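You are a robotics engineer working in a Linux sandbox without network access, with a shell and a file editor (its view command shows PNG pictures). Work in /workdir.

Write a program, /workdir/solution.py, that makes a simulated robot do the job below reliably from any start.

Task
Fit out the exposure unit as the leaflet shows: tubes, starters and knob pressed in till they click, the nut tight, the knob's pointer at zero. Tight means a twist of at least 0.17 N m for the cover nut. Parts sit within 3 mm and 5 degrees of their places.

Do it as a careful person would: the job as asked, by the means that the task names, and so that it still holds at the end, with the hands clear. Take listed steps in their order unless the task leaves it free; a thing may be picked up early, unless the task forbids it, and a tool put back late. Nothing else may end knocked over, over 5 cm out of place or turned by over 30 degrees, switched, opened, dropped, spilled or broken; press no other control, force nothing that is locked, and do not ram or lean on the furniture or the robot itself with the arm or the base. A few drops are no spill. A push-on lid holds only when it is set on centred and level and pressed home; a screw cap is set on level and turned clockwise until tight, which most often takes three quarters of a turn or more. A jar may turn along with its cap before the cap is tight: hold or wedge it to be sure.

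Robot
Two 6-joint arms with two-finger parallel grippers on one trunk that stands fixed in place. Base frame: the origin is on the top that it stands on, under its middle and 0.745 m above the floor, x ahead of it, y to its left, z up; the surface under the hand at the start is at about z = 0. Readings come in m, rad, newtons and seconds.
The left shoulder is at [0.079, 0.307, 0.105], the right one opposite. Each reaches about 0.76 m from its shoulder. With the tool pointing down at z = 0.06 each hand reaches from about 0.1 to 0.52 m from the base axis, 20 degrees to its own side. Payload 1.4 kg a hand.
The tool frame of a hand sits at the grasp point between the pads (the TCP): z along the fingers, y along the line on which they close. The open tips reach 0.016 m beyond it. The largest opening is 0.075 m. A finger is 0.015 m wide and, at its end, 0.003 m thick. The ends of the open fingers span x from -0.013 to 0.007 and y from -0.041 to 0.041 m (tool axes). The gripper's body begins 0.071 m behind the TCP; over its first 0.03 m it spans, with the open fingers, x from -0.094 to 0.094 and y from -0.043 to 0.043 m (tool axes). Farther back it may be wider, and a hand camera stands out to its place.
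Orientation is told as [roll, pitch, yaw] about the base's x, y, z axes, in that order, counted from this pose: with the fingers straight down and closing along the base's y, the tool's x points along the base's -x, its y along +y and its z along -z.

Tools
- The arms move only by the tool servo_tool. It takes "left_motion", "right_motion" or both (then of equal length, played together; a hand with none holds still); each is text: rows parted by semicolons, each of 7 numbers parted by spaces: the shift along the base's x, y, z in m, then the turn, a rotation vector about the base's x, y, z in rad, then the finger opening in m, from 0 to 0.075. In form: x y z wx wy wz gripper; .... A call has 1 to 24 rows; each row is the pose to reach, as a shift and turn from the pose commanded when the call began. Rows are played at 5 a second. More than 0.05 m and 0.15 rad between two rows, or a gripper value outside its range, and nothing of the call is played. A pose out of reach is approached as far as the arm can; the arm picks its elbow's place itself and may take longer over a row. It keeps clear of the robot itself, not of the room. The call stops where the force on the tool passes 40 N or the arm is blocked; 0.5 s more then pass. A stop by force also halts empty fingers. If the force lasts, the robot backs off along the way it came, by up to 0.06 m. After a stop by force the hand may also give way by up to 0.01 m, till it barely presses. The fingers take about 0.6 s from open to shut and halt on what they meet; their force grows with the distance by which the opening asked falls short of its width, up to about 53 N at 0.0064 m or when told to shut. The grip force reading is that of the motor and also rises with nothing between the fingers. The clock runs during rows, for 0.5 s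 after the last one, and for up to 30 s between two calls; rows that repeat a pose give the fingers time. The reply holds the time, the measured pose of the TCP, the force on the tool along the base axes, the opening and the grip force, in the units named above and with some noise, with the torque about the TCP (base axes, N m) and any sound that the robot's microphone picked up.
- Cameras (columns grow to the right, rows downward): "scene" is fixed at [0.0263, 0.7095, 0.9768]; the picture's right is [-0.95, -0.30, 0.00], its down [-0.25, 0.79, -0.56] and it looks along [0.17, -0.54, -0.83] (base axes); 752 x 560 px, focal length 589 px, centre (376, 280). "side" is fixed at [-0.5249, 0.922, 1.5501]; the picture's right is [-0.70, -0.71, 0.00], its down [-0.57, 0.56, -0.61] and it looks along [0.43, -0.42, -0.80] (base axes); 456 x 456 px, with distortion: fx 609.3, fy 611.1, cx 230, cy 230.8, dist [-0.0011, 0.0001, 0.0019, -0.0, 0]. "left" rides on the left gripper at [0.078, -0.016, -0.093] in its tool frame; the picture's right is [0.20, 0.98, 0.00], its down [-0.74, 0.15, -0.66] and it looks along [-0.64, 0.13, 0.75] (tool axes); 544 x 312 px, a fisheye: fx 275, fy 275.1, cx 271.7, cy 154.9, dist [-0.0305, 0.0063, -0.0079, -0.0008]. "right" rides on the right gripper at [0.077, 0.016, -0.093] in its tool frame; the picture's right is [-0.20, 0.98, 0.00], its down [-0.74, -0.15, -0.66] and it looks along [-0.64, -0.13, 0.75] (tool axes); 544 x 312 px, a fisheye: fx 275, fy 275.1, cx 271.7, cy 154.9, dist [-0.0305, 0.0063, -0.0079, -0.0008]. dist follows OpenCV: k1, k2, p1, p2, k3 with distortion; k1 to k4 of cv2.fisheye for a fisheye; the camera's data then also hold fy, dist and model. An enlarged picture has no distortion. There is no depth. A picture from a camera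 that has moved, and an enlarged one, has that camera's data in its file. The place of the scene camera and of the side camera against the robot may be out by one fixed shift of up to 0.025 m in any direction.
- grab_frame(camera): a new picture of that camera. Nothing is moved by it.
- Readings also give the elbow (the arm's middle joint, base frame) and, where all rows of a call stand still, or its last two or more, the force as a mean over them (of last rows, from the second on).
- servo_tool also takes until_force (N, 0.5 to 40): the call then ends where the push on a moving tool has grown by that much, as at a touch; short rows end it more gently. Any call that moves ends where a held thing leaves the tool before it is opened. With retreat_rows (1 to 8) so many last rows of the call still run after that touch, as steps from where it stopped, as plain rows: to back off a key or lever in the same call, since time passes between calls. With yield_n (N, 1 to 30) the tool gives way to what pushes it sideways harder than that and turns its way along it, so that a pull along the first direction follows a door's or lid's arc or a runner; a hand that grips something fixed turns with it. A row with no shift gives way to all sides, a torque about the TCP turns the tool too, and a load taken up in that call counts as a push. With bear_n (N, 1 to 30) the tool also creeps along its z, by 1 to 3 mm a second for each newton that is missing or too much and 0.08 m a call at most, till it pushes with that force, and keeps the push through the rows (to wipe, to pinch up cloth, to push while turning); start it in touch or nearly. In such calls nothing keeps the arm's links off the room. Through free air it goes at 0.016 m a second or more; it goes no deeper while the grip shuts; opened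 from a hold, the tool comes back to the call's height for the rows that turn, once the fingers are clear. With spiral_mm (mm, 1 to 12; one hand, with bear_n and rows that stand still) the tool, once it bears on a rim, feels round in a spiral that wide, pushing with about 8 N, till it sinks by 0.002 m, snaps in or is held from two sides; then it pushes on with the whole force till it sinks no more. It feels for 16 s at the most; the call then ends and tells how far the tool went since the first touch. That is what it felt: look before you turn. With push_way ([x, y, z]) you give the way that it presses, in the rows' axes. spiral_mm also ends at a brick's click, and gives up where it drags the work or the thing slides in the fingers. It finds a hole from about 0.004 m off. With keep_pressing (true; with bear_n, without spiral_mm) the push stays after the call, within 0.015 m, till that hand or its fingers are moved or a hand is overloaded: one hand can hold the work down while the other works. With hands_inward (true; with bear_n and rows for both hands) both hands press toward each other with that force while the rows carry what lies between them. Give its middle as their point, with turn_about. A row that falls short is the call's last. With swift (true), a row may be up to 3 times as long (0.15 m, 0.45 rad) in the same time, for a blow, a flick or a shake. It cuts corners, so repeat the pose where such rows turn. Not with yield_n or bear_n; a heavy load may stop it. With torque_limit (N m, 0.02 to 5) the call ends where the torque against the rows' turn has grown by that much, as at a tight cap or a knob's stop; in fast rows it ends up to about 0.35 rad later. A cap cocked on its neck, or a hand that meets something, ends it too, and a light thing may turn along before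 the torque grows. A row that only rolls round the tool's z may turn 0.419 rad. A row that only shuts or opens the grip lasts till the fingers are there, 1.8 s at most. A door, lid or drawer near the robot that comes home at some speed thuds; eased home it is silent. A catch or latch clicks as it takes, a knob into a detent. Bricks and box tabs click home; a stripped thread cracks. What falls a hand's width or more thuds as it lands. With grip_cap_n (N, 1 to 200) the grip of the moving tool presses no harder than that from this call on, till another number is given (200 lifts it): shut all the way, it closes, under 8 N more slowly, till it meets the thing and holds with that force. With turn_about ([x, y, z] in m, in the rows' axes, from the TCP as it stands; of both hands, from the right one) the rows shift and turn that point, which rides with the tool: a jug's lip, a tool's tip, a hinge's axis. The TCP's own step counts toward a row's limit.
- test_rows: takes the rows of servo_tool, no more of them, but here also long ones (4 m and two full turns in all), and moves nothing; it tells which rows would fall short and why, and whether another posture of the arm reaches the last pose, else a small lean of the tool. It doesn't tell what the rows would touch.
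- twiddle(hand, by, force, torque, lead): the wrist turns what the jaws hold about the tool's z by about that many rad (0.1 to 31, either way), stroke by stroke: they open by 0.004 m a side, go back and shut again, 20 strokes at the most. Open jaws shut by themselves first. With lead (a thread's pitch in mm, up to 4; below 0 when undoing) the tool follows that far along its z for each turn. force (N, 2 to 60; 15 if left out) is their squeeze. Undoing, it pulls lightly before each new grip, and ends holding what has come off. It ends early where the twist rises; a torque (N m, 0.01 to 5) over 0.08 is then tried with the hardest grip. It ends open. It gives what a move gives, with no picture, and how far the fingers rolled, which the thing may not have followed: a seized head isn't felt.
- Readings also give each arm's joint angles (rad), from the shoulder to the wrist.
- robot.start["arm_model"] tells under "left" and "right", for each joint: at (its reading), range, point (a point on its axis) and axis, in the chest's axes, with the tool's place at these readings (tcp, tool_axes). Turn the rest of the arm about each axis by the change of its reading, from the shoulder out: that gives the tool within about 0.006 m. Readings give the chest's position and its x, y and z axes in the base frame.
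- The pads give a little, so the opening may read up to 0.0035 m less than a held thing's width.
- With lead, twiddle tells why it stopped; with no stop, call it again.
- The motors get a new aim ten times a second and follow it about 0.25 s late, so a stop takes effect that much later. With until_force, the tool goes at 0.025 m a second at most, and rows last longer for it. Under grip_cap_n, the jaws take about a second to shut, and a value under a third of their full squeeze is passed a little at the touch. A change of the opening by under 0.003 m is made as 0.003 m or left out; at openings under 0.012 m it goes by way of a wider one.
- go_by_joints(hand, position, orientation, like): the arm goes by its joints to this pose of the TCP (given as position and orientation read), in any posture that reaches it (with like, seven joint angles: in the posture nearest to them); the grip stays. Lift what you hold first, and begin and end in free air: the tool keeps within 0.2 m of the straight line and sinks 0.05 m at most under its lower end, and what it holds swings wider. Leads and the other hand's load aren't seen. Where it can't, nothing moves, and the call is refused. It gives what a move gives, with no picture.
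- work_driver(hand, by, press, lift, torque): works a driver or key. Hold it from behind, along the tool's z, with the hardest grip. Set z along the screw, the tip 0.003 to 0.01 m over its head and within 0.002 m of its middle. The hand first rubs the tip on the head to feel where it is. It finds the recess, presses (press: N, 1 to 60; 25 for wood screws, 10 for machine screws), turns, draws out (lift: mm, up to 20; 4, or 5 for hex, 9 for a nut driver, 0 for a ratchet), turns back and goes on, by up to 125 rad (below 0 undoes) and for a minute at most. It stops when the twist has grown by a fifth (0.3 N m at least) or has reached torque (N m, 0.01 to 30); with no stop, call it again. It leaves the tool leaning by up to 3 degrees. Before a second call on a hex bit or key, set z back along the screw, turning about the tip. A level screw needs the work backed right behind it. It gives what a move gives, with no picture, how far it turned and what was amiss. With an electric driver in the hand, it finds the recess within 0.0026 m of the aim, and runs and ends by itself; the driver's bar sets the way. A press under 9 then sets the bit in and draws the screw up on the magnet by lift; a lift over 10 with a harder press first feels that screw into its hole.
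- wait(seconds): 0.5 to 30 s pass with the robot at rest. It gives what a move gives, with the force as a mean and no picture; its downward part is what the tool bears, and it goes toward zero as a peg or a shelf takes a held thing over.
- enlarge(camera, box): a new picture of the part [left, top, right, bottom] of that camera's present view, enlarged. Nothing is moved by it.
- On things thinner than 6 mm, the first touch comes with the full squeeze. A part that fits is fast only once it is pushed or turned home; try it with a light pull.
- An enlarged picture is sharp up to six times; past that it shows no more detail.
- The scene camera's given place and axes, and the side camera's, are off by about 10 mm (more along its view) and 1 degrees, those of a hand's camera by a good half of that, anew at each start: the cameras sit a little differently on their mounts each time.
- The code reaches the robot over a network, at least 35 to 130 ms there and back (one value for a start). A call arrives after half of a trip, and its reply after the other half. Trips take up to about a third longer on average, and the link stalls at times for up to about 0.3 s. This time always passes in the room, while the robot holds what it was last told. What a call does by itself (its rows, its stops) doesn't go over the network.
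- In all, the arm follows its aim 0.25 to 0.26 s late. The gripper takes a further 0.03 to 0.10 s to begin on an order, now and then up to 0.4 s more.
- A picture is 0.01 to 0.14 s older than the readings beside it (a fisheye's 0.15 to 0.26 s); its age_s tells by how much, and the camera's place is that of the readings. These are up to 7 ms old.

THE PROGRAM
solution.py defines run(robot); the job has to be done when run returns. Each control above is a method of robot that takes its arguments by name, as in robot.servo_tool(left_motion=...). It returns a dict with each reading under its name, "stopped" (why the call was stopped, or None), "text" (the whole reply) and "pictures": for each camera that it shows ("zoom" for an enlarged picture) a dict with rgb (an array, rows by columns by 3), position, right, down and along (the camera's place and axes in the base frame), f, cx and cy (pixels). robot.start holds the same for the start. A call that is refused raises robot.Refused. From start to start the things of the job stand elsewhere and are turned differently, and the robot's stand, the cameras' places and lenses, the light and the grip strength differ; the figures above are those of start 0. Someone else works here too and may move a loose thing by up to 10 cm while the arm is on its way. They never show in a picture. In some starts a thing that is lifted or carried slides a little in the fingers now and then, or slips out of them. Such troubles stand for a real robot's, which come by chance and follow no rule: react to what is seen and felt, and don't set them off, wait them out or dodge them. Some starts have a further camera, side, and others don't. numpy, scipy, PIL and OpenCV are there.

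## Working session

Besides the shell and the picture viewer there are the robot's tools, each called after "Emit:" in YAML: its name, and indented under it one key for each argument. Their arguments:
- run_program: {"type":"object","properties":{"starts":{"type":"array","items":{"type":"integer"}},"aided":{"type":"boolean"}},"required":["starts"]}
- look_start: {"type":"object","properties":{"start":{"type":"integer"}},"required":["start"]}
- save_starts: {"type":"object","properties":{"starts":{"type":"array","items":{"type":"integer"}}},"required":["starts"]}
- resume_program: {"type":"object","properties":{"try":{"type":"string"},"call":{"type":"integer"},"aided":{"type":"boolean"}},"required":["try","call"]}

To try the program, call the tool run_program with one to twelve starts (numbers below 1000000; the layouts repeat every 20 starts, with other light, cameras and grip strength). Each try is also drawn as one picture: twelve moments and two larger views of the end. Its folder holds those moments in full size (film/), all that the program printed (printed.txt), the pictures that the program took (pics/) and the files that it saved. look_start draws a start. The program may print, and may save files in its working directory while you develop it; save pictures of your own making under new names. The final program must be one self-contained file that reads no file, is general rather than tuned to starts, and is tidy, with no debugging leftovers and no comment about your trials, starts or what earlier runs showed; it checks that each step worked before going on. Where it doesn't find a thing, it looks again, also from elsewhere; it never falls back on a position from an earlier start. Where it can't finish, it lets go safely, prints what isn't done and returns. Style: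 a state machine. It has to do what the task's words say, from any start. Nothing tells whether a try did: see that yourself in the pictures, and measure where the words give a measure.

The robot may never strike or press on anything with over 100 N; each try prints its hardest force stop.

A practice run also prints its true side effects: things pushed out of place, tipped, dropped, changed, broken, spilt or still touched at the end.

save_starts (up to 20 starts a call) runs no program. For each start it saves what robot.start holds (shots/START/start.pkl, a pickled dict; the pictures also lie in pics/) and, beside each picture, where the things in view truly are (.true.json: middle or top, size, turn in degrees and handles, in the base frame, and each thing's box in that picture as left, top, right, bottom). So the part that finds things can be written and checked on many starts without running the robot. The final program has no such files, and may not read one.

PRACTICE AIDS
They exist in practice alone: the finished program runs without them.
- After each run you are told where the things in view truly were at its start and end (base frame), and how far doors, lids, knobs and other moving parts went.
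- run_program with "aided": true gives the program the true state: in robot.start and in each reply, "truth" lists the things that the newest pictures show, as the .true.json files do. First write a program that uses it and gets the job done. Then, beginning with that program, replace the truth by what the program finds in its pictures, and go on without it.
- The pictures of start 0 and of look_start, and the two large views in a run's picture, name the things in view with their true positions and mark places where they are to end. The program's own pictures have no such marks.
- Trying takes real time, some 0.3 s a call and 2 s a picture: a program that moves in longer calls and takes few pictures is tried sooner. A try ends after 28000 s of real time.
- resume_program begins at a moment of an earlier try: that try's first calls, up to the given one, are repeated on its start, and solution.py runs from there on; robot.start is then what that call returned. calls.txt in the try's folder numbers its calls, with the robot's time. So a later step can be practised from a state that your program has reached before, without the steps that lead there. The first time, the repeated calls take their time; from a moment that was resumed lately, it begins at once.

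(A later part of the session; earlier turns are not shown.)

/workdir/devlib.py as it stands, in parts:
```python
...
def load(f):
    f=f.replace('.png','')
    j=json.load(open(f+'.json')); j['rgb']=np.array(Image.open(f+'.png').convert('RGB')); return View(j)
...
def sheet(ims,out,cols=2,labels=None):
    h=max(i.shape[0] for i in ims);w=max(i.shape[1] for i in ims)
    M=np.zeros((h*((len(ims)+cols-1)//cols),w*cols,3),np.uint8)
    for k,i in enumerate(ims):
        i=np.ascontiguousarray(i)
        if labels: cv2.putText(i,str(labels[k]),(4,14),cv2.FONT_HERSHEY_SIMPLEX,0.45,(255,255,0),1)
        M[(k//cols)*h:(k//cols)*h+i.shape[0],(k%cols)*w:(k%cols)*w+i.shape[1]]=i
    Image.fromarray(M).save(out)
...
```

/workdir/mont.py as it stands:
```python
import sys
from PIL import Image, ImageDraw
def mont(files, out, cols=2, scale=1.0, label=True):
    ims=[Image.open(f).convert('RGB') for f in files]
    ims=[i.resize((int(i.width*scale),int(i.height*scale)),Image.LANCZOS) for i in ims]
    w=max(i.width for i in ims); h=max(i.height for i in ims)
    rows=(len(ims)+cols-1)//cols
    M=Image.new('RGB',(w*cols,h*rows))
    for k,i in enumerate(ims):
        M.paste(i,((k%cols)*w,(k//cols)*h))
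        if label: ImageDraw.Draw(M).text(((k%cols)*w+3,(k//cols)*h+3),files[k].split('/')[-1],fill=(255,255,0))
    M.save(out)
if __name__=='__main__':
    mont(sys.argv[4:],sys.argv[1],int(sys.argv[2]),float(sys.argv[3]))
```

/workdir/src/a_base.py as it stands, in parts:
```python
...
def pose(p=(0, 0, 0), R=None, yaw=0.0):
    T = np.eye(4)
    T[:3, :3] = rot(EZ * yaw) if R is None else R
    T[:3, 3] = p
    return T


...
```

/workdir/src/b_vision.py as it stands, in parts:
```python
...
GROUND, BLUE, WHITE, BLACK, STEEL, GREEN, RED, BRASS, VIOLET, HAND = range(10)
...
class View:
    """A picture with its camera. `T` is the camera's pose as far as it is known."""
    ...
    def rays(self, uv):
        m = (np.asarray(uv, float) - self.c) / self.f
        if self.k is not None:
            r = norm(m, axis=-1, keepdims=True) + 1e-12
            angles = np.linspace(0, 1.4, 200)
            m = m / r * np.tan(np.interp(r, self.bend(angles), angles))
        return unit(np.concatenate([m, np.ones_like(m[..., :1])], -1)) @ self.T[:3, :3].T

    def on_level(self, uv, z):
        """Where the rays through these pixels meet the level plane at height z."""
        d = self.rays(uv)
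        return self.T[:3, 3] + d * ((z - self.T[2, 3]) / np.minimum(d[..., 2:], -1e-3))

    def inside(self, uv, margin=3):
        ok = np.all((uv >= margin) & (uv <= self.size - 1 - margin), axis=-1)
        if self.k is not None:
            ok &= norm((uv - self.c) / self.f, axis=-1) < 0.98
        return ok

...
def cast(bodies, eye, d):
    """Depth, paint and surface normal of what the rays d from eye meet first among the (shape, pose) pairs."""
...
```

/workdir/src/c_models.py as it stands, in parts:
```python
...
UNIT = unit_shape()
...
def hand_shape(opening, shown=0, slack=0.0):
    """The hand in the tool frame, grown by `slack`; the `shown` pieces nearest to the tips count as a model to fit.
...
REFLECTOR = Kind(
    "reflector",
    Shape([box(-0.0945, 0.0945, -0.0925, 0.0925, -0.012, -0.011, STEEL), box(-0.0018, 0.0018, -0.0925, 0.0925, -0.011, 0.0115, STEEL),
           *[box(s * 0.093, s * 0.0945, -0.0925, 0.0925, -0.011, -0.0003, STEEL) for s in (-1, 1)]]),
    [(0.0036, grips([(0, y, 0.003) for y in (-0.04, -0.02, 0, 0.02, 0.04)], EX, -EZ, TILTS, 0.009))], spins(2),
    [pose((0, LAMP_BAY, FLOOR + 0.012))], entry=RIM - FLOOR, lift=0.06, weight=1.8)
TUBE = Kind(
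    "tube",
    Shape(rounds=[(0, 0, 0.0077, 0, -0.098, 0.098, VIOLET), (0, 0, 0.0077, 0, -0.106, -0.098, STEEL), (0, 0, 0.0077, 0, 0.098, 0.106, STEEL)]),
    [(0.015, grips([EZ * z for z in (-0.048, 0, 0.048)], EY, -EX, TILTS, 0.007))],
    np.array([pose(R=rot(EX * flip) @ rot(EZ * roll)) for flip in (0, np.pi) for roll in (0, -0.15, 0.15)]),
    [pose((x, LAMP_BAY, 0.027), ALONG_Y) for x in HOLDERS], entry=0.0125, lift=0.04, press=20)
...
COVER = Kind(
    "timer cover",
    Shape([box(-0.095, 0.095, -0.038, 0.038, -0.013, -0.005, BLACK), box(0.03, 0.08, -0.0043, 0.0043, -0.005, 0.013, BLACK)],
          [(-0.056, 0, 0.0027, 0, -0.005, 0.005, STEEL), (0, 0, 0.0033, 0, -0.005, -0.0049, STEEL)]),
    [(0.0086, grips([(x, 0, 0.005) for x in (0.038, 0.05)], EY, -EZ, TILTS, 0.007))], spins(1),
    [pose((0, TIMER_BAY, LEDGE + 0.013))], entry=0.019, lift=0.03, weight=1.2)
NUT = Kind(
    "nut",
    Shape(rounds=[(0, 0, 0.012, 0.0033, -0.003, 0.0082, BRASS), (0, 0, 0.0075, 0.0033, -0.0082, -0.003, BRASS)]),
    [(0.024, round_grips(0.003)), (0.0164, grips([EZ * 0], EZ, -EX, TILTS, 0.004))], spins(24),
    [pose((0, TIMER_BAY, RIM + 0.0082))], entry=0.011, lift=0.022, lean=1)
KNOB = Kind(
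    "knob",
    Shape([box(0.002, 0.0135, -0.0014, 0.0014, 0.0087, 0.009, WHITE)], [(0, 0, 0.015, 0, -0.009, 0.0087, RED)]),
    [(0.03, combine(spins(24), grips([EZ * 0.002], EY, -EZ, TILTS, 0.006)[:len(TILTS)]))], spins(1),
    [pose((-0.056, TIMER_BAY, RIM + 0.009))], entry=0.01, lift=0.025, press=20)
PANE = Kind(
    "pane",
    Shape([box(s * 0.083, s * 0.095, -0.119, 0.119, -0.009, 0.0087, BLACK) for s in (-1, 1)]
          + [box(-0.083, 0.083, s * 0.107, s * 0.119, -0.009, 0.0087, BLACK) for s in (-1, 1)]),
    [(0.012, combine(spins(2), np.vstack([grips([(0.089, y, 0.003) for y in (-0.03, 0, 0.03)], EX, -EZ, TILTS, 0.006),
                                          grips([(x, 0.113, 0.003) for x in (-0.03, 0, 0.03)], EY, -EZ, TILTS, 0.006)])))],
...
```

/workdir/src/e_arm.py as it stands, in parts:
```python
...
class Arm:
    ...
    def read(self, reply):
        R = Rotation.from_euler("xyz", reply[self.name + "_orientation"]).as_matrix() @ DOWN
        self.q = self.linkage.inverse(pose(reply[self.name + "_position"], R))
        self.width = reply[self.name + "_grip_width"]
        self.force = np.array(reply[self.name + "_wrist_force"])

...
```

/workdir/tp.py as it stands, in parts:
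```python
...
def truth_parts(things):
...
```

View /workdir/start0/pics/000_scene.png

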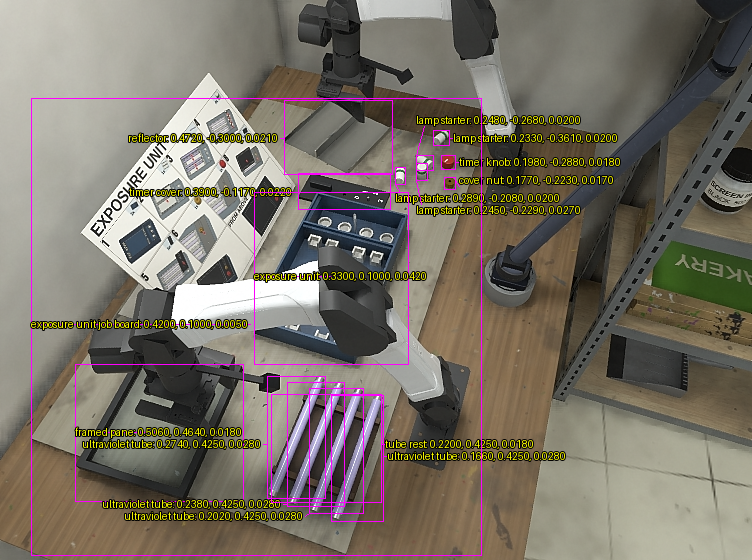

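```bash
cd /workdir; for s in 0 4 12; do echo == $s; grep -E "drift|slide|home" runs/009_start$s/log.txt | cut -c1-150 | head -24; done
```

```text
== 0
[52] drift [ 0.0001  0.0005 -0.0013  0.0008  0.      0.0001]
[53]   slide left (0.8 1.7 -19.3)(-1.3 -0.3 -0.1) left (-1.3 -0.6 -3.1)(-0.1 0.4 -0.0) F [ 1.4 -2.3  0.8]
[56]   home left (-1.3 -0.6 -3.1)(-0.1 0.4 -0.0) -> (0.1 -0.5 0.3)(0.2 0.1 0.1) in 3
[57]   slide left (0.1 -0.5 -9.7)(0.2 0.1 0.1) left (0.4 -0.0 2.3)(-0.2 -0.1 0.1) F [0.2 0.4 1.5]
[58]   slide left (0.4 -0.0 37.3)(-0.2 -0.1 0.1) left (1.5 -1.6 -1.7)(-0.3 0.1 -0.1) F [-0.7  0.3 -0.7]
[59]   slide left (-2.4 -1.3 -20.3)(-0.8 -0.2 -2.6) left (-2.6 -0.3 -0.6)(0.1 0.3 -0.2) F [ 2.  -1.6  1.2]
[61]   home left (-2.6 -0.3 -0.6)(0.1 0.3 -0.2) -> (-0.4 0.1 -0.4)(0.4 0.3 0.7) in 2
[62]   slide left (-0.4 0.1 -10.4)(0.4 0.3 0.7) left (-1.2 0.4 -0.1)(0.0 0.1 0.0) F [-0.3  0.5  0.6]
[63]   slide left (-1.2 0.4 34.9)(0.0 0.1 0.0) left (2.0 -1.5 1.9)(-0.3 -0.6 -0.1) F [-1.4  1.7 -1.9]
[64]   slide left (2.0 0.0 -32.8)(2.8 -1.8 3.0) left (-1.2 -0.1 -0.7)(0.4 0.3 0.1) F [0.2 0.2 2.3]
[67]   home left (-1.2 -0.1 -0.7)(0.4 0.3 0.1) -> (-0.3 -0.3 -0.0)(-0.2 0.6 0.5) in 3
[68]   slide left (-0.3 -0.3 -10.0)(-0.2 0.6 0.5) left (0.4 -1.1 2.4)(-0.3 -0.5 -0.2) F [ 0.6 -1.2  1.6]
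[69]   slide left (0.4 -1.1 37.4)(-0.3 -0.5 -0.2) left (1.4 -1.6 0.4)(-0.0 -0.3 -0.4) F [ 0.4  1.5 -1.2]
[70]   slide left (5.6 -1.8 -22.2)(-1.7 2.4 -2.5) left (-1.5 0.3 -0.8)(0.1 0.4 -0.1) F [ 1.2 -1.3  0.9]
[74]   home left (-1.5 0.3 -0.8)(0.1 0.4 -0.1) -> (0.7 0.8 0.0)(0.4 0.0 0.1) in 4
[75]   slide left (0.7 0.8 -10.0)(0.4 0.0 0.1) left (-0.9 -0.4 0.5)(-0.2 0.1 -0.4) F [0.  0.  0.6]
[76]   slide left (-0.9 -0.4 35.5)(-0.2 0.1 -0.4) left (1.4 -2.9 -0.8)(-0.4 -0.1 -0.2) F [-0.8 -1.  -0.8]
[77]   slide left (3.0 1.9 -27.7)(-1.5 0.2 -1.0) left (-1.7 2.5 -1.7)(0.2 0.4 0.2) F [ 2.5 -1.7  1.8]
[80]   home left (-1.7 2.5 -1.7)(0.2 0.4 0.2) -> (-0.2 0.0 0.6)(0.3 0.6 -0.0) in 3
[81]   slide left (-0.2 0.0 -9.4)(0.3 0.6 -0.0) left (-1.3 -0.7 0.6)(0.3 0.1 -0.4) F [-0.7 -0.2  0.9]
[82]   slide left (-1.3 -0.7 35.6)(0.3 0.1 -0.4) left (2.7 0.2 3.0)(-0.3 -0.6 0.2) F [-2.8  1.6 -1.9]
[85] drift [ 0.      0.0006 -0.001   0.0005  0.      0.    ]
[86]   slide right (-0.9 2.9 -15.1)(-0.3 -0.9 2.3) left (0.5 -0.6 -1.0)(-0.2 -0.1 -0.2) F [1.5 1.3 1.5]
[90]   home right (0.5 -0.6 -1.0)(-0.2 -0.1 -0.2) -> (-0.1 0.3 0.2)(0.3 0.7 0.3) in 4
== 4
[52] drift [-0.0005 -0.0001 -0.0003 -0.0005 -0.002  -0.0005]
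[53]   slide left (3.3 -0.7 -24.0)(0.1 1.3 0.7) left (0.5 0.5 -0.3)(-0.3 0.1 0.3) F [-1.1 -1.   1.4]
[57]   home left (0.5 0.5 -0.3)(-0.3 0.1 0.3) -> (-0.4 -0.2 0.7)(0.3 -0.2 0.1) in 4
[58]   slide left (-0.4 -0.2 -9.3)(0.3 -0.2 0.1) left (0.3 0.0 -0.5)(-0.0 0.1 0.0) F [0.5 1.2 1.1]
[59]   slide left (0.3 0.0 34.5)(-0.0 0.1 0.0) left (-0.6 -0.6 -0.4)(-0.3 0.1 -0.2) F [-3.1  0.3 -3. ]
[60]   slide left (-3.7 -1.2 -24.1)(1.8 0.8 -1.6) left (-0.4 -0.8 -1.1)(0.3 0.2 -0.2) F [0.  1.1 0.7]
[61]   home left (-0.4 -0.8 -1.1)(0.3 0.2 -0.2) -> (0.1 0.4 0.5)(0.2 -0.0 0.3) in 1
[62]   slide left (0.1 0.4 -9.5)(0.2 -0.0 0.3) left (0.5 0.5 0.1)(-0.6 0.1 0.3) F [0.  0.1 1.3]
[63]   slide left (0.5 0.5 35.1)(-0.6 0.1 0.3) left (0.1 1.1 0.2)(-0.1 -0.0 0.2) F [-2.8  0.9 -1.6]
[64]   slide left (-1.3 6.2 -16.6)(-3.0 -2.5 1.2) left (-0.6 -1.0 1.0)(-0.4 -0.1 0.0) F [ 3.2 -2.   1.2]
[65]   home left (-0.6 -1.0 1.0)(-0.4 -0.1 0.0) -> (0.0 -0.1 -0.2)(0.0 0.2 0.2) in 1
[66]   slide left (0.0 -0.1 -10.2)(0.0 0.2 0.2) left (0.6 0.7 -0.6)(0.5 -0.1 0.0) F [-0.1  0.4  1.6]
[67]   slide left (0.6 0.7 34.4)(0.5 -0.1 0.0) left (-0.7 -0.0 -1.5)(-0.0 -0.1 -0.2) F [-1.6  1.3 -1.5]
[68]   slide left (-1.4 1.1 -36.8)(-0.1 0.1 -0.1) left (0.0 0.1 2.0)(-0.2 0.1 0.1) F [ 2.1 -2.1  1.2]
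[72]   home left (0.0 0.1 2.0)(-0.2 0.1 0.1) -> (0.2 0.3 0.2)(0.5 0.5 0.2) in 4
[73]   slide left (0.2 0.3 -9.8)(0.5 0.5 0.2) left (1.3 -0.8 0.1)(0.0 -0.1 -0.4) F [-0.1  0.   1.4]
[74]   slide left (1.3 -0.8 35.1)(0.0 -0.1 -0.4) left (0.5 -1.1 1.4)(0.0 -0.2 -0.2) F [-2.2  0.5 -0.9]
[75]   slide left (4.8 -3.2 -20.0)(2.4 -1.4 -0.7) left (0.4 0.8 -0.6)(0.0 -0.0 -0.1) F [0.4 1.2 1.4]
[78]   home left (0.4 0.8 -0.6)(0.0 -0.0 -0.1) -> (-0.2 -0.3 0.5)(-0.6 0.1 -0.1) in 3
[79]   slide left (-0.2 -0.3 -9.5)(-0.6 0.1 -0.1) left (0.7 0.7 1.0)(-0.1 -0.1 0.3) F [ 0.3 -1.2  1.2]
[80]   slide left (0.7 0.7 36.0)(-0.1 -0.1 0.3) left (-0.1 0.6 -0.2)(-0.1 0.1 0.3) F [-2.   0.8 -1.1]
[83] drift [-0.      0.0008 -0.0017  0.0009 -0.     -0.    ]
[84]   slide right (2.6 2.2 -23.0)(-0.7 0.5 -0.7) left (0.6 0.4 0.2)(0.2 -0.1 0.3) F [-0.9 -0.9  0.5]
[88]   home right (0.6 0.4 0.2)(0.2 -0.1 0.3) -> (0.3 -1.0 2.0)(-0.4 -0.5 -0.2) in 4
== 12
[54] drift [-0.0006 -0.001   0.0008 -0.0015 -0.0013 -0.0008]
[55]   slide left (2.0 5.2 -12.5)(-0.3 0.9 -1.1) left (-0.4 -0.2 -1.0)(0.0 0.1 0.0) F [-0.1 -0.7  1.1]
[55]   home left (-0.4 -0.2 -1.0)(0.0 0.1 0.0) -> (-0.4 -0.2 -1.0)(0.0 0.1 0.0) in 0
[56]   slide left (-0.4 -0.2 -11.0)(0.0 0.1 0.0) left (0.7 0.1 0.5)(0.0 -0.2 -0.2) F [-0.2  0.5  0. ]
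[57]   slide left (0.7 0.1 35.5)(0.0 -0.2 -0.2) left (-0.6 0.5 -0.3)(0.2 0.2 0.3) F [-1.8  0.3 -1.1]
[58]   slide left (-5.0 -3.6 -33.8)(-2.0 -0.4 3.1) left (-0.1 -0.7 -0.2)(-0.2 -0.2 -0.0) F [ 3.8 -0.9  1.3]
[62]   home left (-0.1 -0.7 -0.2)(-0.2 -0.2 -0.0) -> (-0.3 0.3 -0.2)(-0.1 0.6 0.1) in 4
[63]   slide left (-0.3 0.3 -10.2)(-0.1 0.6 0.1) left (0.5 -0.4 -0.6)(-0.0 0.4 -0.0) F [-0.1  0.3  2.3]
[64]   slide left (0.5 -0.4 34.4)(-0.0 0.4 -0.0) left (-1.1 0.6 0.8)(0.2 -0.2 -0.0) F [-2.8  0.7 -2.8]
[65]   slide left (6.5 -0.6 -25.9)(3.3 -0.5 -2.2) left (0.3 -0.2 -1.3)(-0.1 -0.2 -0.2) F [-0.2 -0.6  1. ]
[66]   home left (0.3 -0.2 -1.3)(-0.1 -0.2 -0.2) -> (0.2 -0.4 0.8)(-0.1 -0.2 -0.2) in 1
[67]   slide left (0.2 -0.4 -9.2)(-0.1 -0.2 -0.2) left (0.4 1.2 -0.1)(-0.2 -0.1 0.2) F [0.3 0.  1.4]
[68]   slide left (0.4 1.2 34.9)(-0.2 -0.1 0.2) left (0.1 0.4 0.7)(0.2 -0.1 0.2) F [-0.2  0.1 -2.4]
[69]   slide left (-1.4 1.8 -20.4)(-2.8 -2.1 1.0) left (-0.4 0.9 -0.5)(-0.2 0.1 -0.1) F [ 2.4 -1.5  1.5]
[70]   home left (-0.4 0.9 -0.5)(-0.2 0.1 -0.1) -> (0.3 -0.3 0.0)(-0.2 0.1 -0.2) in 1
[71]   slide left (0.3 -0.3 -10.0)(-0.2 0.1 -0.2) left (0.5 -1.4 0.7)(0.1 -0.3 -0.3) F [-0.2 -1.3  0.6]
[72]   slide left (0.5 -1.4 35.7)(0.1 -0.3 -0.3) left (0.1 0.0 0.2)(0.3 0.4 0.1) F [-1.4  0.6 -2. ]
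[73]   slide left (-4.9 0.2 -24.7)(0.7 2.7 0.1) left (0.2 0.7 -0.9)(-0.1 -0.2 -0.0) F [0.1 0.3 1.9]
[77]   home left (0.2 0.7 -0.9)(-0.1 -0.2 -0.0) -> (-1.4 -0.6 0.0)(-0.3 0.5 -0.1) in 4
[78]   slide left (-1.4 -0.6 -10.0)(-0.3 0.5 -0.1) left (-0.8 1.5 -2.0)(0.3 0.5 0.3) F [0.4 1.4 1. ]
[79]   slide left (-0.8 1.5 33.0)(0.3 0.5 0.3) left (-0.1 0.2 -0.3)(0.3 -0.0 0.1) F [-1.7  0.2 -2.6]
[82] drift [-0.      0.0006 -0.001   0.0005 -0.     -0.    ]
[83]   slide right (3.9 -4.9 -23.2)(1.1 0.5 -0.4) left (-0.2 -0.4 1.2)(0.2 -0.4 -0.5) F [0.9 1.9 0.9]
[87]   home right (-0.2 -0.4 1.2)(0.2 -0.4 -0.5) -> (0.1 0.7 0.3)(-0.6 -0.2 0.3) in 4
```

```bash
cd /workdir; grep -n -E "RESULT|TROUBLE|MOVE" runs/008_start9/log.txt | cut -c1-210; grep -E " push | relax| down" runs/008_start9/log.txt | cut -c1-170 | sed -n '1,30p'
```

```text
36:[25] MOVE reflector right cost 1.5 (123.0 -384.0 12.0) -> (0.0 41.0 18.0) grip (0.0 -21.9 9.7) z [ 0.      0.2756 -0.9613] x [ 0.     -0.9613 -0.2756] True
105:[70]  RESULT reflector (0.0 0.0 0.0)(0.0 0.0 0.0) truth-est (5.0 -0.0 37.0) yaw -89.0 tilt 17
106:[70] MOVE tube left cost 0.3 (-164.0 325.0 19.0) -> (-29.0 41.0 27.0) grip (8.9 0.0 1.3) z [ 0.148  -0.1392 -0.9791] x [ 0.0208  0.9903 -0.1376] True
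192:[117]  RESULT tube (-1.9 -0.1 3.4)(1.5 0.0 0.4) truth-est (-0.0 -1.0 1.0) yaw 90.0 tilt 17
193:[117] MOVE tube left cost 0.3 (-128.0 325.0 19.0) -> (67.0 41.0 27.0) grip (8.7 0.0 2.5) z [ 0.1436 -0.2756 -0.9505] x [ 0.0412  0.9613 -0.2725] True
233:[145] TROUBLE the left arm was stopped: stopped in row 3 (left hand): the arm was blocked (hand on something outside); the commanded pose is now the measured one
240:[149] MOVE tube left cost 0.3 (-92.0 325.0 19.0) -> (67.0 41.0 27.0) grip (8.9 0.0 1.3) z [ 0.148  -0.1392 -0.9791] x [ 0.0208  0.9903 -0.1376] True
279:[176] TROUBLE the left arm was stopped: stopped in row 2 (left hand): the arm was blocked (hand on something outside); the commanded pose is now the measured one
286:[180] MOVE tube left cost 0.3 (-56.0 325.0 19.0) -> (67.0 41.0 27.0) grip (8.7 0.0 2.5) z [ 0.1436 -0.2756 -0.9505] x [ 0.0412  0.9613 -0.2725] True
328:[210] TROUBLE the left arm was stopped: stopped in row 2 (left hand): the arm was blocked (hand on something outside); the commanded pose is now the measured one
335:[214] MOVE starter left cost 10.5 (-120.0 -211.0 11.0) -> (-167.8 75.0 20.1) grip (-10.1 0.0 14.3) z [ 0.7271  0.0788 -0.682 ] x [0.678  0.0735 0.7314] False
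342:[219] TROUBLE the starter is not where it was
349:[223] MOVE starter right cost 11.3 (-43.0 -291.0 11.0) -> (133.0 -410.0 10.7) grip (11.0 0.0 10.4) z [ 0.0137  0.0321 -0.9994] x [0.3933 0.9187 0.0349] False
355:[227] TROUBLE the starter is not where it was
362:[231] MOVE starter right cost 0.1 (-85.0 -383.0 18.0) -> (-69.0 -122.0 25.5) grip (-1.3 0.0 18.9) z [ 0.1392  0.     -0.9903] x [-0.9903  0.     -0.1392] True
451:[281]  RESULT starter (-0.2 -0.3 -1.1)(-0.0 0.4 0.0) truth-est (1.0 0.0 0.5) yaw -71.0 tilt 0
452:[281] MOVE starter right cost 7.4 (-120.0 -430.0 11.0) -> (-155.2 -72.0 18.7) grip (-9.5 0.0 15.5) z [ 0.7431  0.2926 -0.6018] x [-0.56   -0.2205 -0.7986] False
458:[285] TROUBLE the starter is not where it was
465:[289] MOVE timer cover right cost 0.7 (60.0 -217.0 13.0) -> (0.0 -122.0 60.0) grip (35.5 0.0 13.7) z [ 0.2756  0.     -0.9613] x [-0.9613  0.     -0.2756] True
530:[330]  RESULT timer cover (-1.5 -0.5 2.2)(-2.1 0.4 -0.2) truth-est (0.0 0.0 0.0) yaw -90.0 tilt 0
531:[330] TROUBLE no way was found to grip the nut
538:[334] TROUBLE no way was found to grip the knob
545:[338] MOVE pane left cost 1.3 (126.0 401.0 9.0) -> (0.0 41.0 61.0) grip (89.0 -4.1 12.1) z [-0.     -0.4067 -0.9135] x [ 0.      0.9135 -0.4067] True
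570:[356] TROUBLE the left arm has no free way
[66]  down (3.6 2.4 34.4)(1.6 -3.6 -0.1) [-1.8  0.3 14.3]
[99]  down (-2.1 2.4 4.0)(0.7 -0.0 0.1) [-0.5 -0.2  8. ]
[100]  push (4.0) (-2.2 2.2 3.7)(0.7 -0.0 0.1) F [ 0.2 -0.1 11.2] lag [ 0.0051  0.0294  0.0336 -0.0521  0.0073  0.01  ]
[101]  push (8.0) (-2.1 2.2 3.6)(0.8 -0.0 0.3) F [-2.  -0.3 12. ] lag [ 0.0036  0.0345  0.0425 -0.0651  0.0032  0.007 ]
[102]  push (12.0) (-2.4 2.0 3.6)(0.9 0.0 0.3) F [-1.2  0.8 13.5] lag [ 0.0002  0.0472  0.0401 -0.0671 -0.0044  0.0041]
[103]  push (16.0) (-1.9 2.4 3.3)(0.9 -0.0 0.4) F [-3.2  0.5 15.8] lag [ 0.0007  0.0527  0.048  -0.079  -0.006   0.0028]
[104]  push (20.0) (-2.2 2.0 3.1)(0.9 0.0 0.4) F [-3.3 -0.1 17.5] lag [-0.002   0.0627  0.0495 -0.0853 -0.011   0.0006]
[105]  push (24.0) (-2.2 1.9 2.8)(0.9 -0.0 0.3) F [-4.1  0.3 19.1] lag [-0.0035  0.0717  0.0523 -0.0932 -0.0141  0.0013]
[106]  push (28.0) (-2.2 1.8 2.7)(1.1 0.0 0.3) F [-6.   1.1 21.2] lag [-0.0057  0.0794  0.057  -0.1032 -0.0193 -0.0002]
[107]  push (32.0) (-2.1 1.9 2.1)(1.1 0.0 0.3) F [-4.8  1.3 23.2] lag [-0.0056  0.0857  0.0629 -0.1147 -0.0199 -0.0001]
[108]  push (36.0) (-2.3 1.6 1.9)(1.1 0.0 0.3) F [-6.8  0.  27. ] lag [-0.0078  0.0956  0.0648 -0.122  -0.0242 -0.0019]
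[109]  push (40.0) (-2.7 1.6 0.7)(1.1 0.0 0.2) F [-6.9  2.3 27. ] lag [-0.0089  0.103   0.0666 -0.1304 -0.0265 -0.0027]
[110]  push (44.0) (-3.3 1.3 -1.5)(1.4 0.0 0.2) F [-8.   2.  27.3] lag [-0.0112  0.1057  0.0705 -0.1397 -0.03   -0.0042]
[111]  push (48.0) (-3.4 1.6 -1.9)(1.4 0.0 0.2) F [-9.8  1.8 29.5] lag [-0.0112  0.1142  0.0744 -0.1513 -0.0306 -0.0042]
[113]  relax (-2.1 1.6 3.1)(1.5 -0.0 0.2) F [-4.4  2.4  4.1]
[263]  down (0.3 0.5 1.7)(0.4 0.0 0.0) [0.5 0.4 0.8]
[264]  push (4.0) (0.1 0.3 -0.1)(0.2 0.0 0.0) F [-0.3 -0.7  4.8] lag [ 0.008   0.0233  0.0195 -0.025   0.0172  0.014 ]
[265]  push (8.0) (0.1 0.6 -0.3)(0.3 -0.0 -0.0) F [1.  0.4 7.6] lag [ 0.0076  0.0269  0.03   -0.0392  0.0171  0.0135]
[266]  push (12.0) (-0.1 0.7 -0.5)(0.4 0.0 -0.0) F [-0.1  0.4 11.3] lag [ 0.0079  0.0323  0.0384 -0.0516  0.0191  0.0159]
[267]  push (16.0) (-0.1 0.9 -0.8)(0.4 -0.1 -0.0) F [ 0.5  0.5 14.3] lag [ 0.0071  0.0381  0.0462 -0.0638  0.0173  0.0134]
[268]  push (20.0) (-0.1 0.8 -1.5)(0.6 -0.1 -0.0) F [ 0.8 -0.5 15.4] lag [ 0.008   0.0454  0.0506 -0.0728  0.0192  0.0145]
[269]  push (24.0) (-0.3 0.7 -2.6)(0.6 -0.3 -0.0) F [ 0.2 -0.6 17.9] lag [ 0.0072  0.0518  0.0544 -0.0815  0.0179  0.0139]
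[270]  push (28.0) (-0.3 0.6 -2.9)(0.6 -0.3 -0.0) F [ 0.9 -1.3 18.4] lag [ 0.0074  0.0572  0.0627 -0.0952  0.0179  0.0141]
[271]  push (32.0) (-0.4 0.5 -3.2)(0.7 -0.5 -0.0) F [ 0.3 -0.5 21.7] lag [ 0.0069  0.0671  0.0657 -0.1036  0.0169  0.0142]
[272]  push (36.0) (-0.3 0.4 -3.2)(0.8 -0.5 -0.0) F [ 0.6 -0.6 24. ] lag [ 0.0076  0.075   0.072  -0.1158  0.018   0.0151]
[273]  push (40.0) (-0.4 0.5 -3.7)(0.9 -0.8 0.0) F [-1.4 -0.8 25.1] lag [ 0.0069  0.0848  0.0742 -0.1235  0.017   0.015 ]
[274]  push (44.0) (-1.3 -0.1 -4.7)(0.9 -0.6 -0.0) F [-1.5 -1.6 27.3] lag [ 0.0071  0.0925  0.0764 -0.135   0.0183  0.0149]
[275]  push (48.0) (-2.0 -0.4 -5.5)(0.9 -0.8 -0.0) F [-0.9 -2.  29.4] lag [ 0.0061  0.1022  0.0774 -0.1441  0.0169  0.0143]
[277]  relax (0.1 -0.1 -1.5)(0.3 -0.8 0.0) F [-3.3 -2.7  1.4]
[326]  down (-0.6 -1.9 15.1)(0.8 -0.0 -0.4) [ 2.3 -0.5 12.4]
```

```bash
cd /workdir; cat > dv.py <<'EOF'
exec(open('/workdir/tp.py').read().split("if __name__")[0])
def mk(d):
    T=d['T']; v=View(dict(rgb=d['rgb'],right=T[:3,0],down=T[:3,1],along=T[:3,2],position=T[:3,3],f=d['f'][0],fy=d['f'][1],cx=d['c'][0]+.5,cy=d['c'][1]+.5,**({} if d['k'] is None else dict(model='fisheye',dist=d['k']))))
    v.cover=[(hand_shape(d['width'],slack=0.001),d['tool'])]; return v
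def data(s): return pickle.load(open(f'/workdir/runs/009_start{s}/data.pkl','rb'))
EOF
cat > t7.py <<'EOF'
exec(open('/workdir/dv.py').read())
d=data(int(sys.argv[1]))
ims=[v['rgb'].copy() for v in d['views']]+[cv2.resize(np.array(d['scene']['rgb']),(419,312))]
sheet(ims,'/tmp/a.png',2,[str(v['xy']) for v in d['views']]+['scene'])
EOF
python3 t7.py 0
```

```text
(no output)
```

View /tmp/a.png

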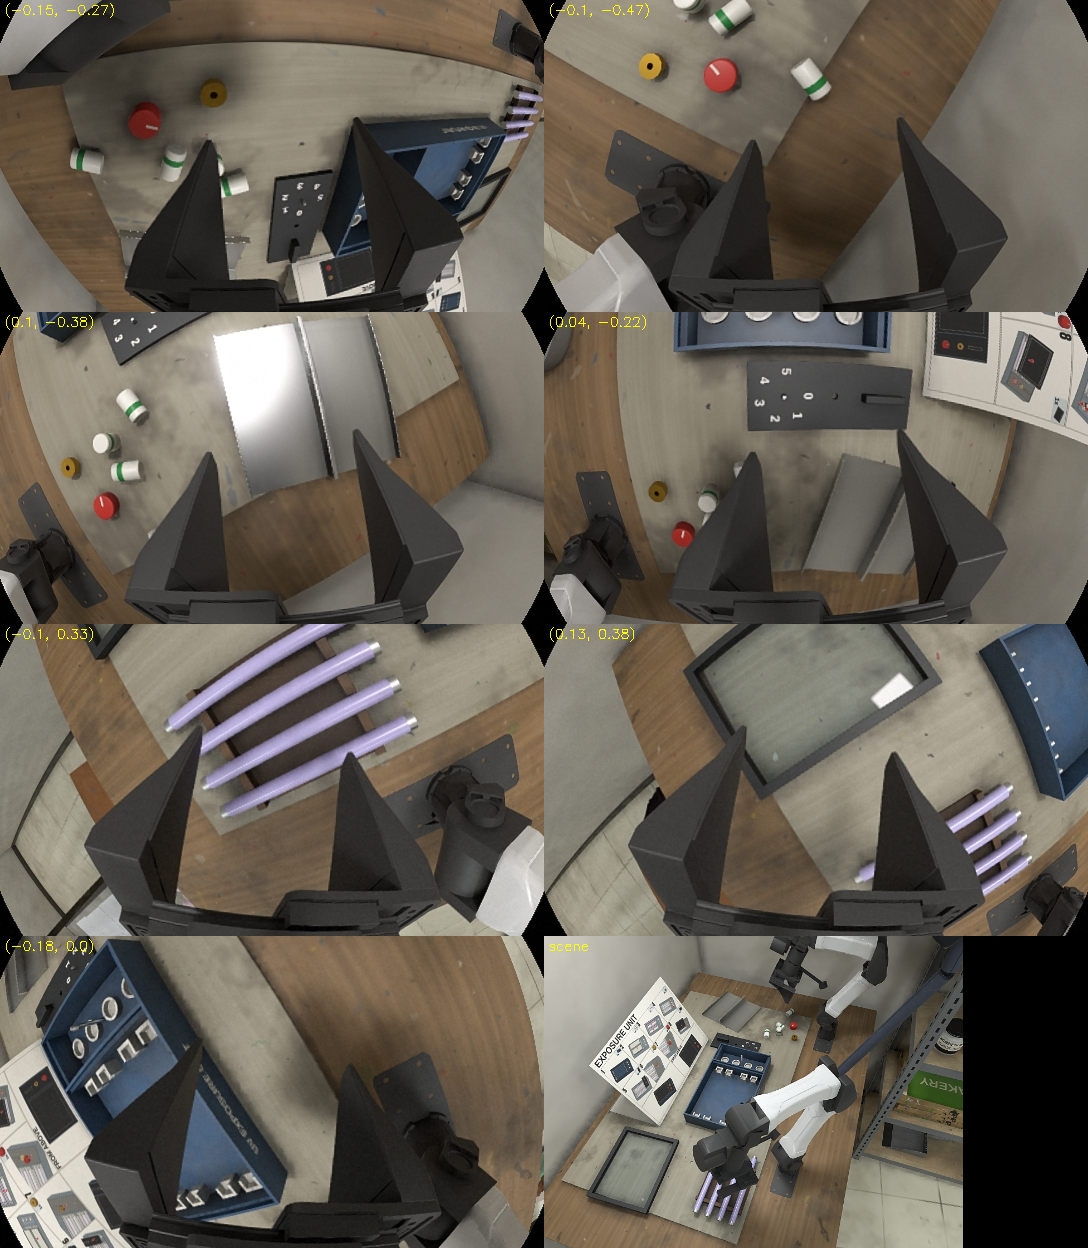

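```bash
cd /workdir; F=""; for s in 1 2 4 7 12 3 6 15 19; do f=$(ls runs/009_start$s/pics/*scene.png | tail -1); F="$F $f"; done; echo $F; python3 mont.py /tmp/a.png 3 0.7 $F
```

```text
runs/009_start1/pics/064_scene.png runs/009_start2/pics/062_scene.png runs/009_start4/pics/067_scene.png runs/009_start7/pics/064_scene.png runs/009_start12/pics/069_scene.png runs/009_start3/pics/063_scene.png runs/009_start6/pics/064_scene.png runs/009_start15/pics/063_scene.png runs/009_start19/pics/066_scene.png
```

View /tmp/a.png

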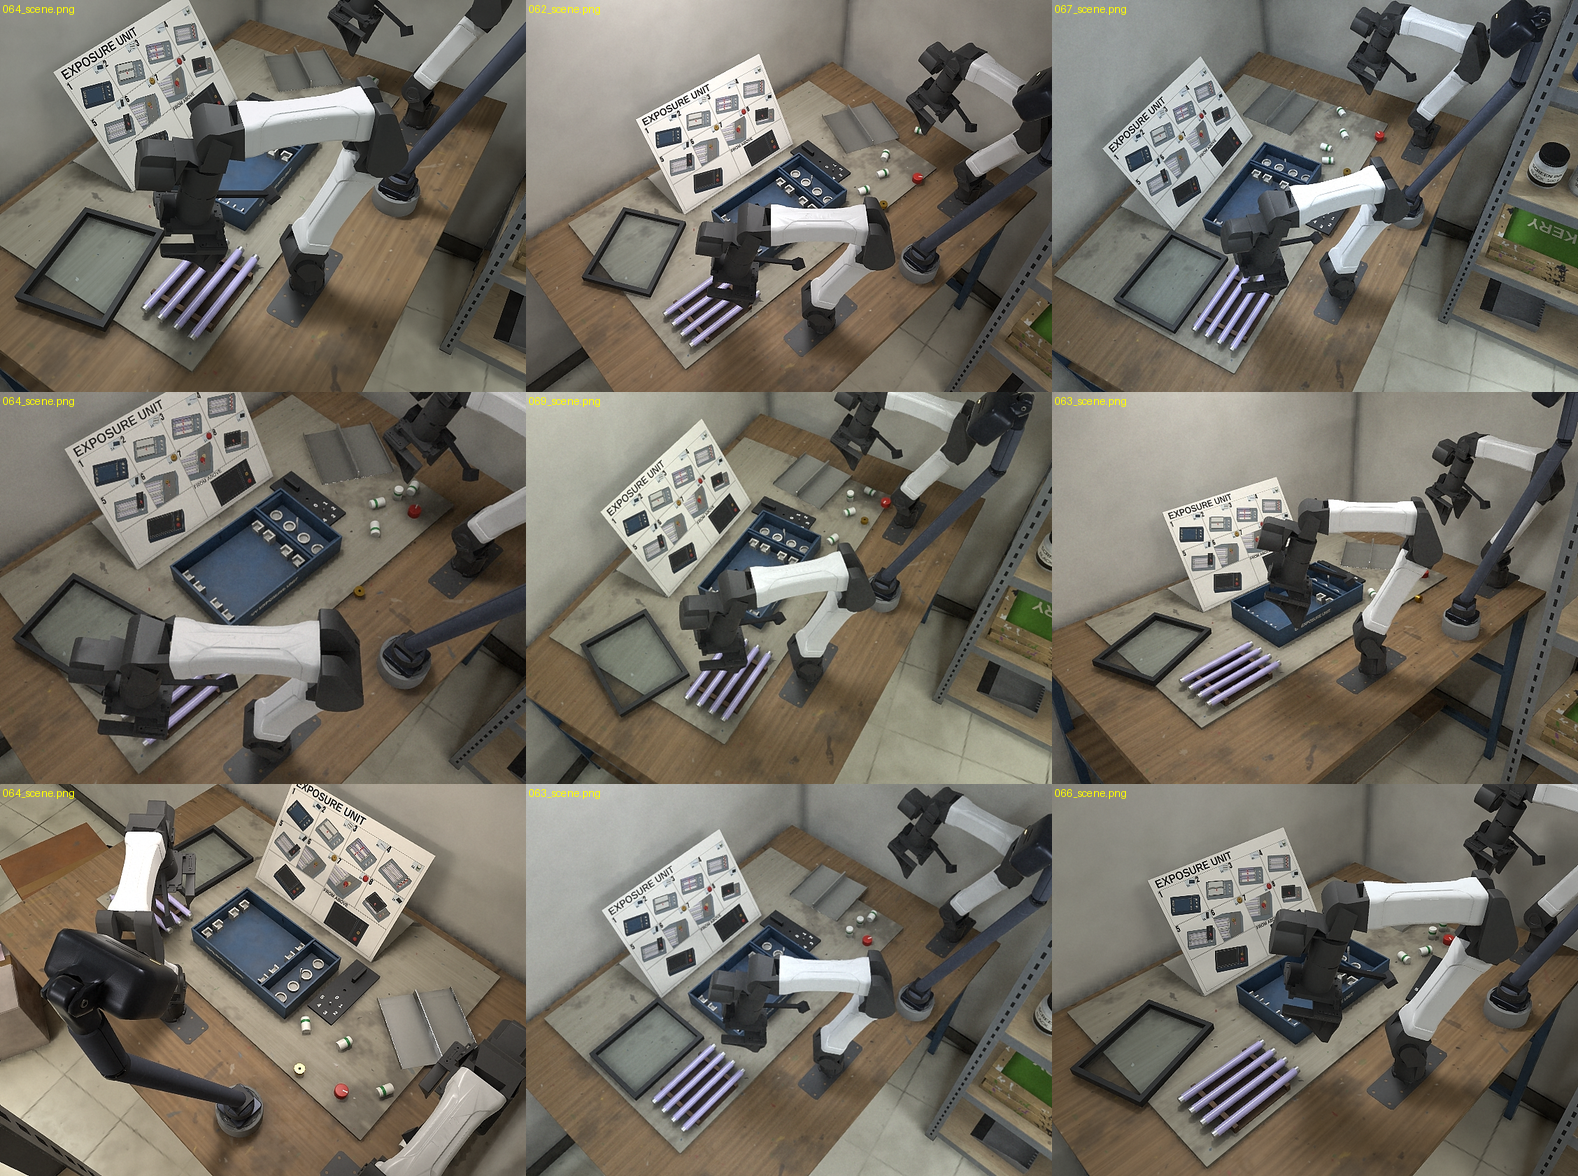

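```bash
cd /workdir
cat > t8.py <<'EOF'
exec(open('/workdir/dv.py').read())
names='GROUND BLUE WHITE BLACK STEEL GREEN RED BRASS VIOLET HAND'.split()
for s in (0,1,2,4,7,12):
    d=data(s); U,parts=truth_parts(json.load(open(f'/workdir/shots/{s}/pics/000_scene.true.json'))['things'])
    for arm in (1,0):
        acc={}
        for vd in d['views']:
            if vd['arm']!=arm: continue
            v=mk(vd); uv=np.mgrid[4:540:3,4:308:3].reshape(2,-1).T; uv=uv[v.inside(uv)]
            bodies=[(UNIT,pose()),*v.cover]+[(k.shape,T) for k,T in parts if k in (REFLECTOR,COVER,PANE,NUT,KNOB,TUBE)]
            dep,p,n=cast(bodies,v.T[:3,3],v.rays(uv)); W=v.on_level(uv,0)
            onb=(W[:,0]>-0.18)&(W[:,0]<0.15)&(abs(W[:,1])<0.45)
            for c in range(10):
                m=(p==c)&((c>0)|onb)
                if m.sum()>3: acc.setdefault(c,[]).append(v.rgb[uv[m,1],uv[m,0]])
        print(s,arm,' '.join('%s%s'%(names[c][:3],tuple(int(x) for x in np.median(np.vstack(a),0))) for c,a in sorted(acc.items())).replace(', ',','))
EOF
python3 t8.py
```

```text
0 1 GRO(138,130,113) BLU(50,55,62) WHI(100,98,103) BLA(70,69,69) STE(121,118,112) RED(136,51,45) BRA(95,73,30) VIO(150,141,174) HAN(50,48,46)
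0 0 GRO(144,139,123) BLU(45,55,67) WHI(89,90,91) BLA(54,55,55) STE(115,111,106) VIO(172,164,203) HAN(54,52,50)
1 1 GRO(154,155,139) BLU(27,37,45) WHI(170,172,171) BLA(79,84,86) STE(136,141,135) RED(179,69,64) BRA(173,155,58) VIO(132,123,114) HAN(37,38,36)
1 0 GRO(139,143,130) BLU(55,69,83) WHI(90,94,102) BLA(51,53,53) STE(131,133,129) VIO(148,146,183) HAN(41,41,38)
2 1 GRO(135,130,114) BLU(27,34,43) WHI(128,127,123) BLA(76,76,76) STE(132,130,124) RED(140,56,50) BRA(144,115,45) VIO(164,156,188) HAN(43,41,39)
2 0 GRO(139,134,122) BLU(61,75,93) WHI(114,115,118) BLA(55,55,56) STE(129,126,124) VIO(176,167,212) HAN(53,51,48)
4 1 GRO(140,135,127) BLU(52,60,71) WHI(155,157,159) BLA(72,74,79) STE(130,131,133) RED(140,47,43) BRA(251,217,102) HAN(47,46,46)
4 0 GRO(123,126,120) BLU(56,71,92) WHI(111,112,117) BLA(69,71,74) STE(139,138,138) VIO(166,162,211) HAN(52,52,53)
7 1 GRO(151,142,126) BLU(50,58,69) WHI(166,162,157) BLA(85,84,83) STE(126,121,114) RED(158,75,67) BRA(141,111,58) HAN(60,57,54)
7 0 GRO(146,146,133) BLU(65,78,94) WHI(119,120,120) BLA(60,61,61) STE(145,143,139) VIO(185,177,221) HAN(61,61,59)
12 1 GRO(153,145,126) BLU(38,48,56) WHI(116,120,123) BLA(75,74,74) STE(130,127,117) RED(171,55,47) BRA(176,142,55) HAN(55,53,49)
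12 0 GRO(126,120,105) BLU(45,53,62) WHI(82,79,79) BLA(52,51,49) STE(128,121,111) VIO(173,162,196) HAN(49,46,42)
```

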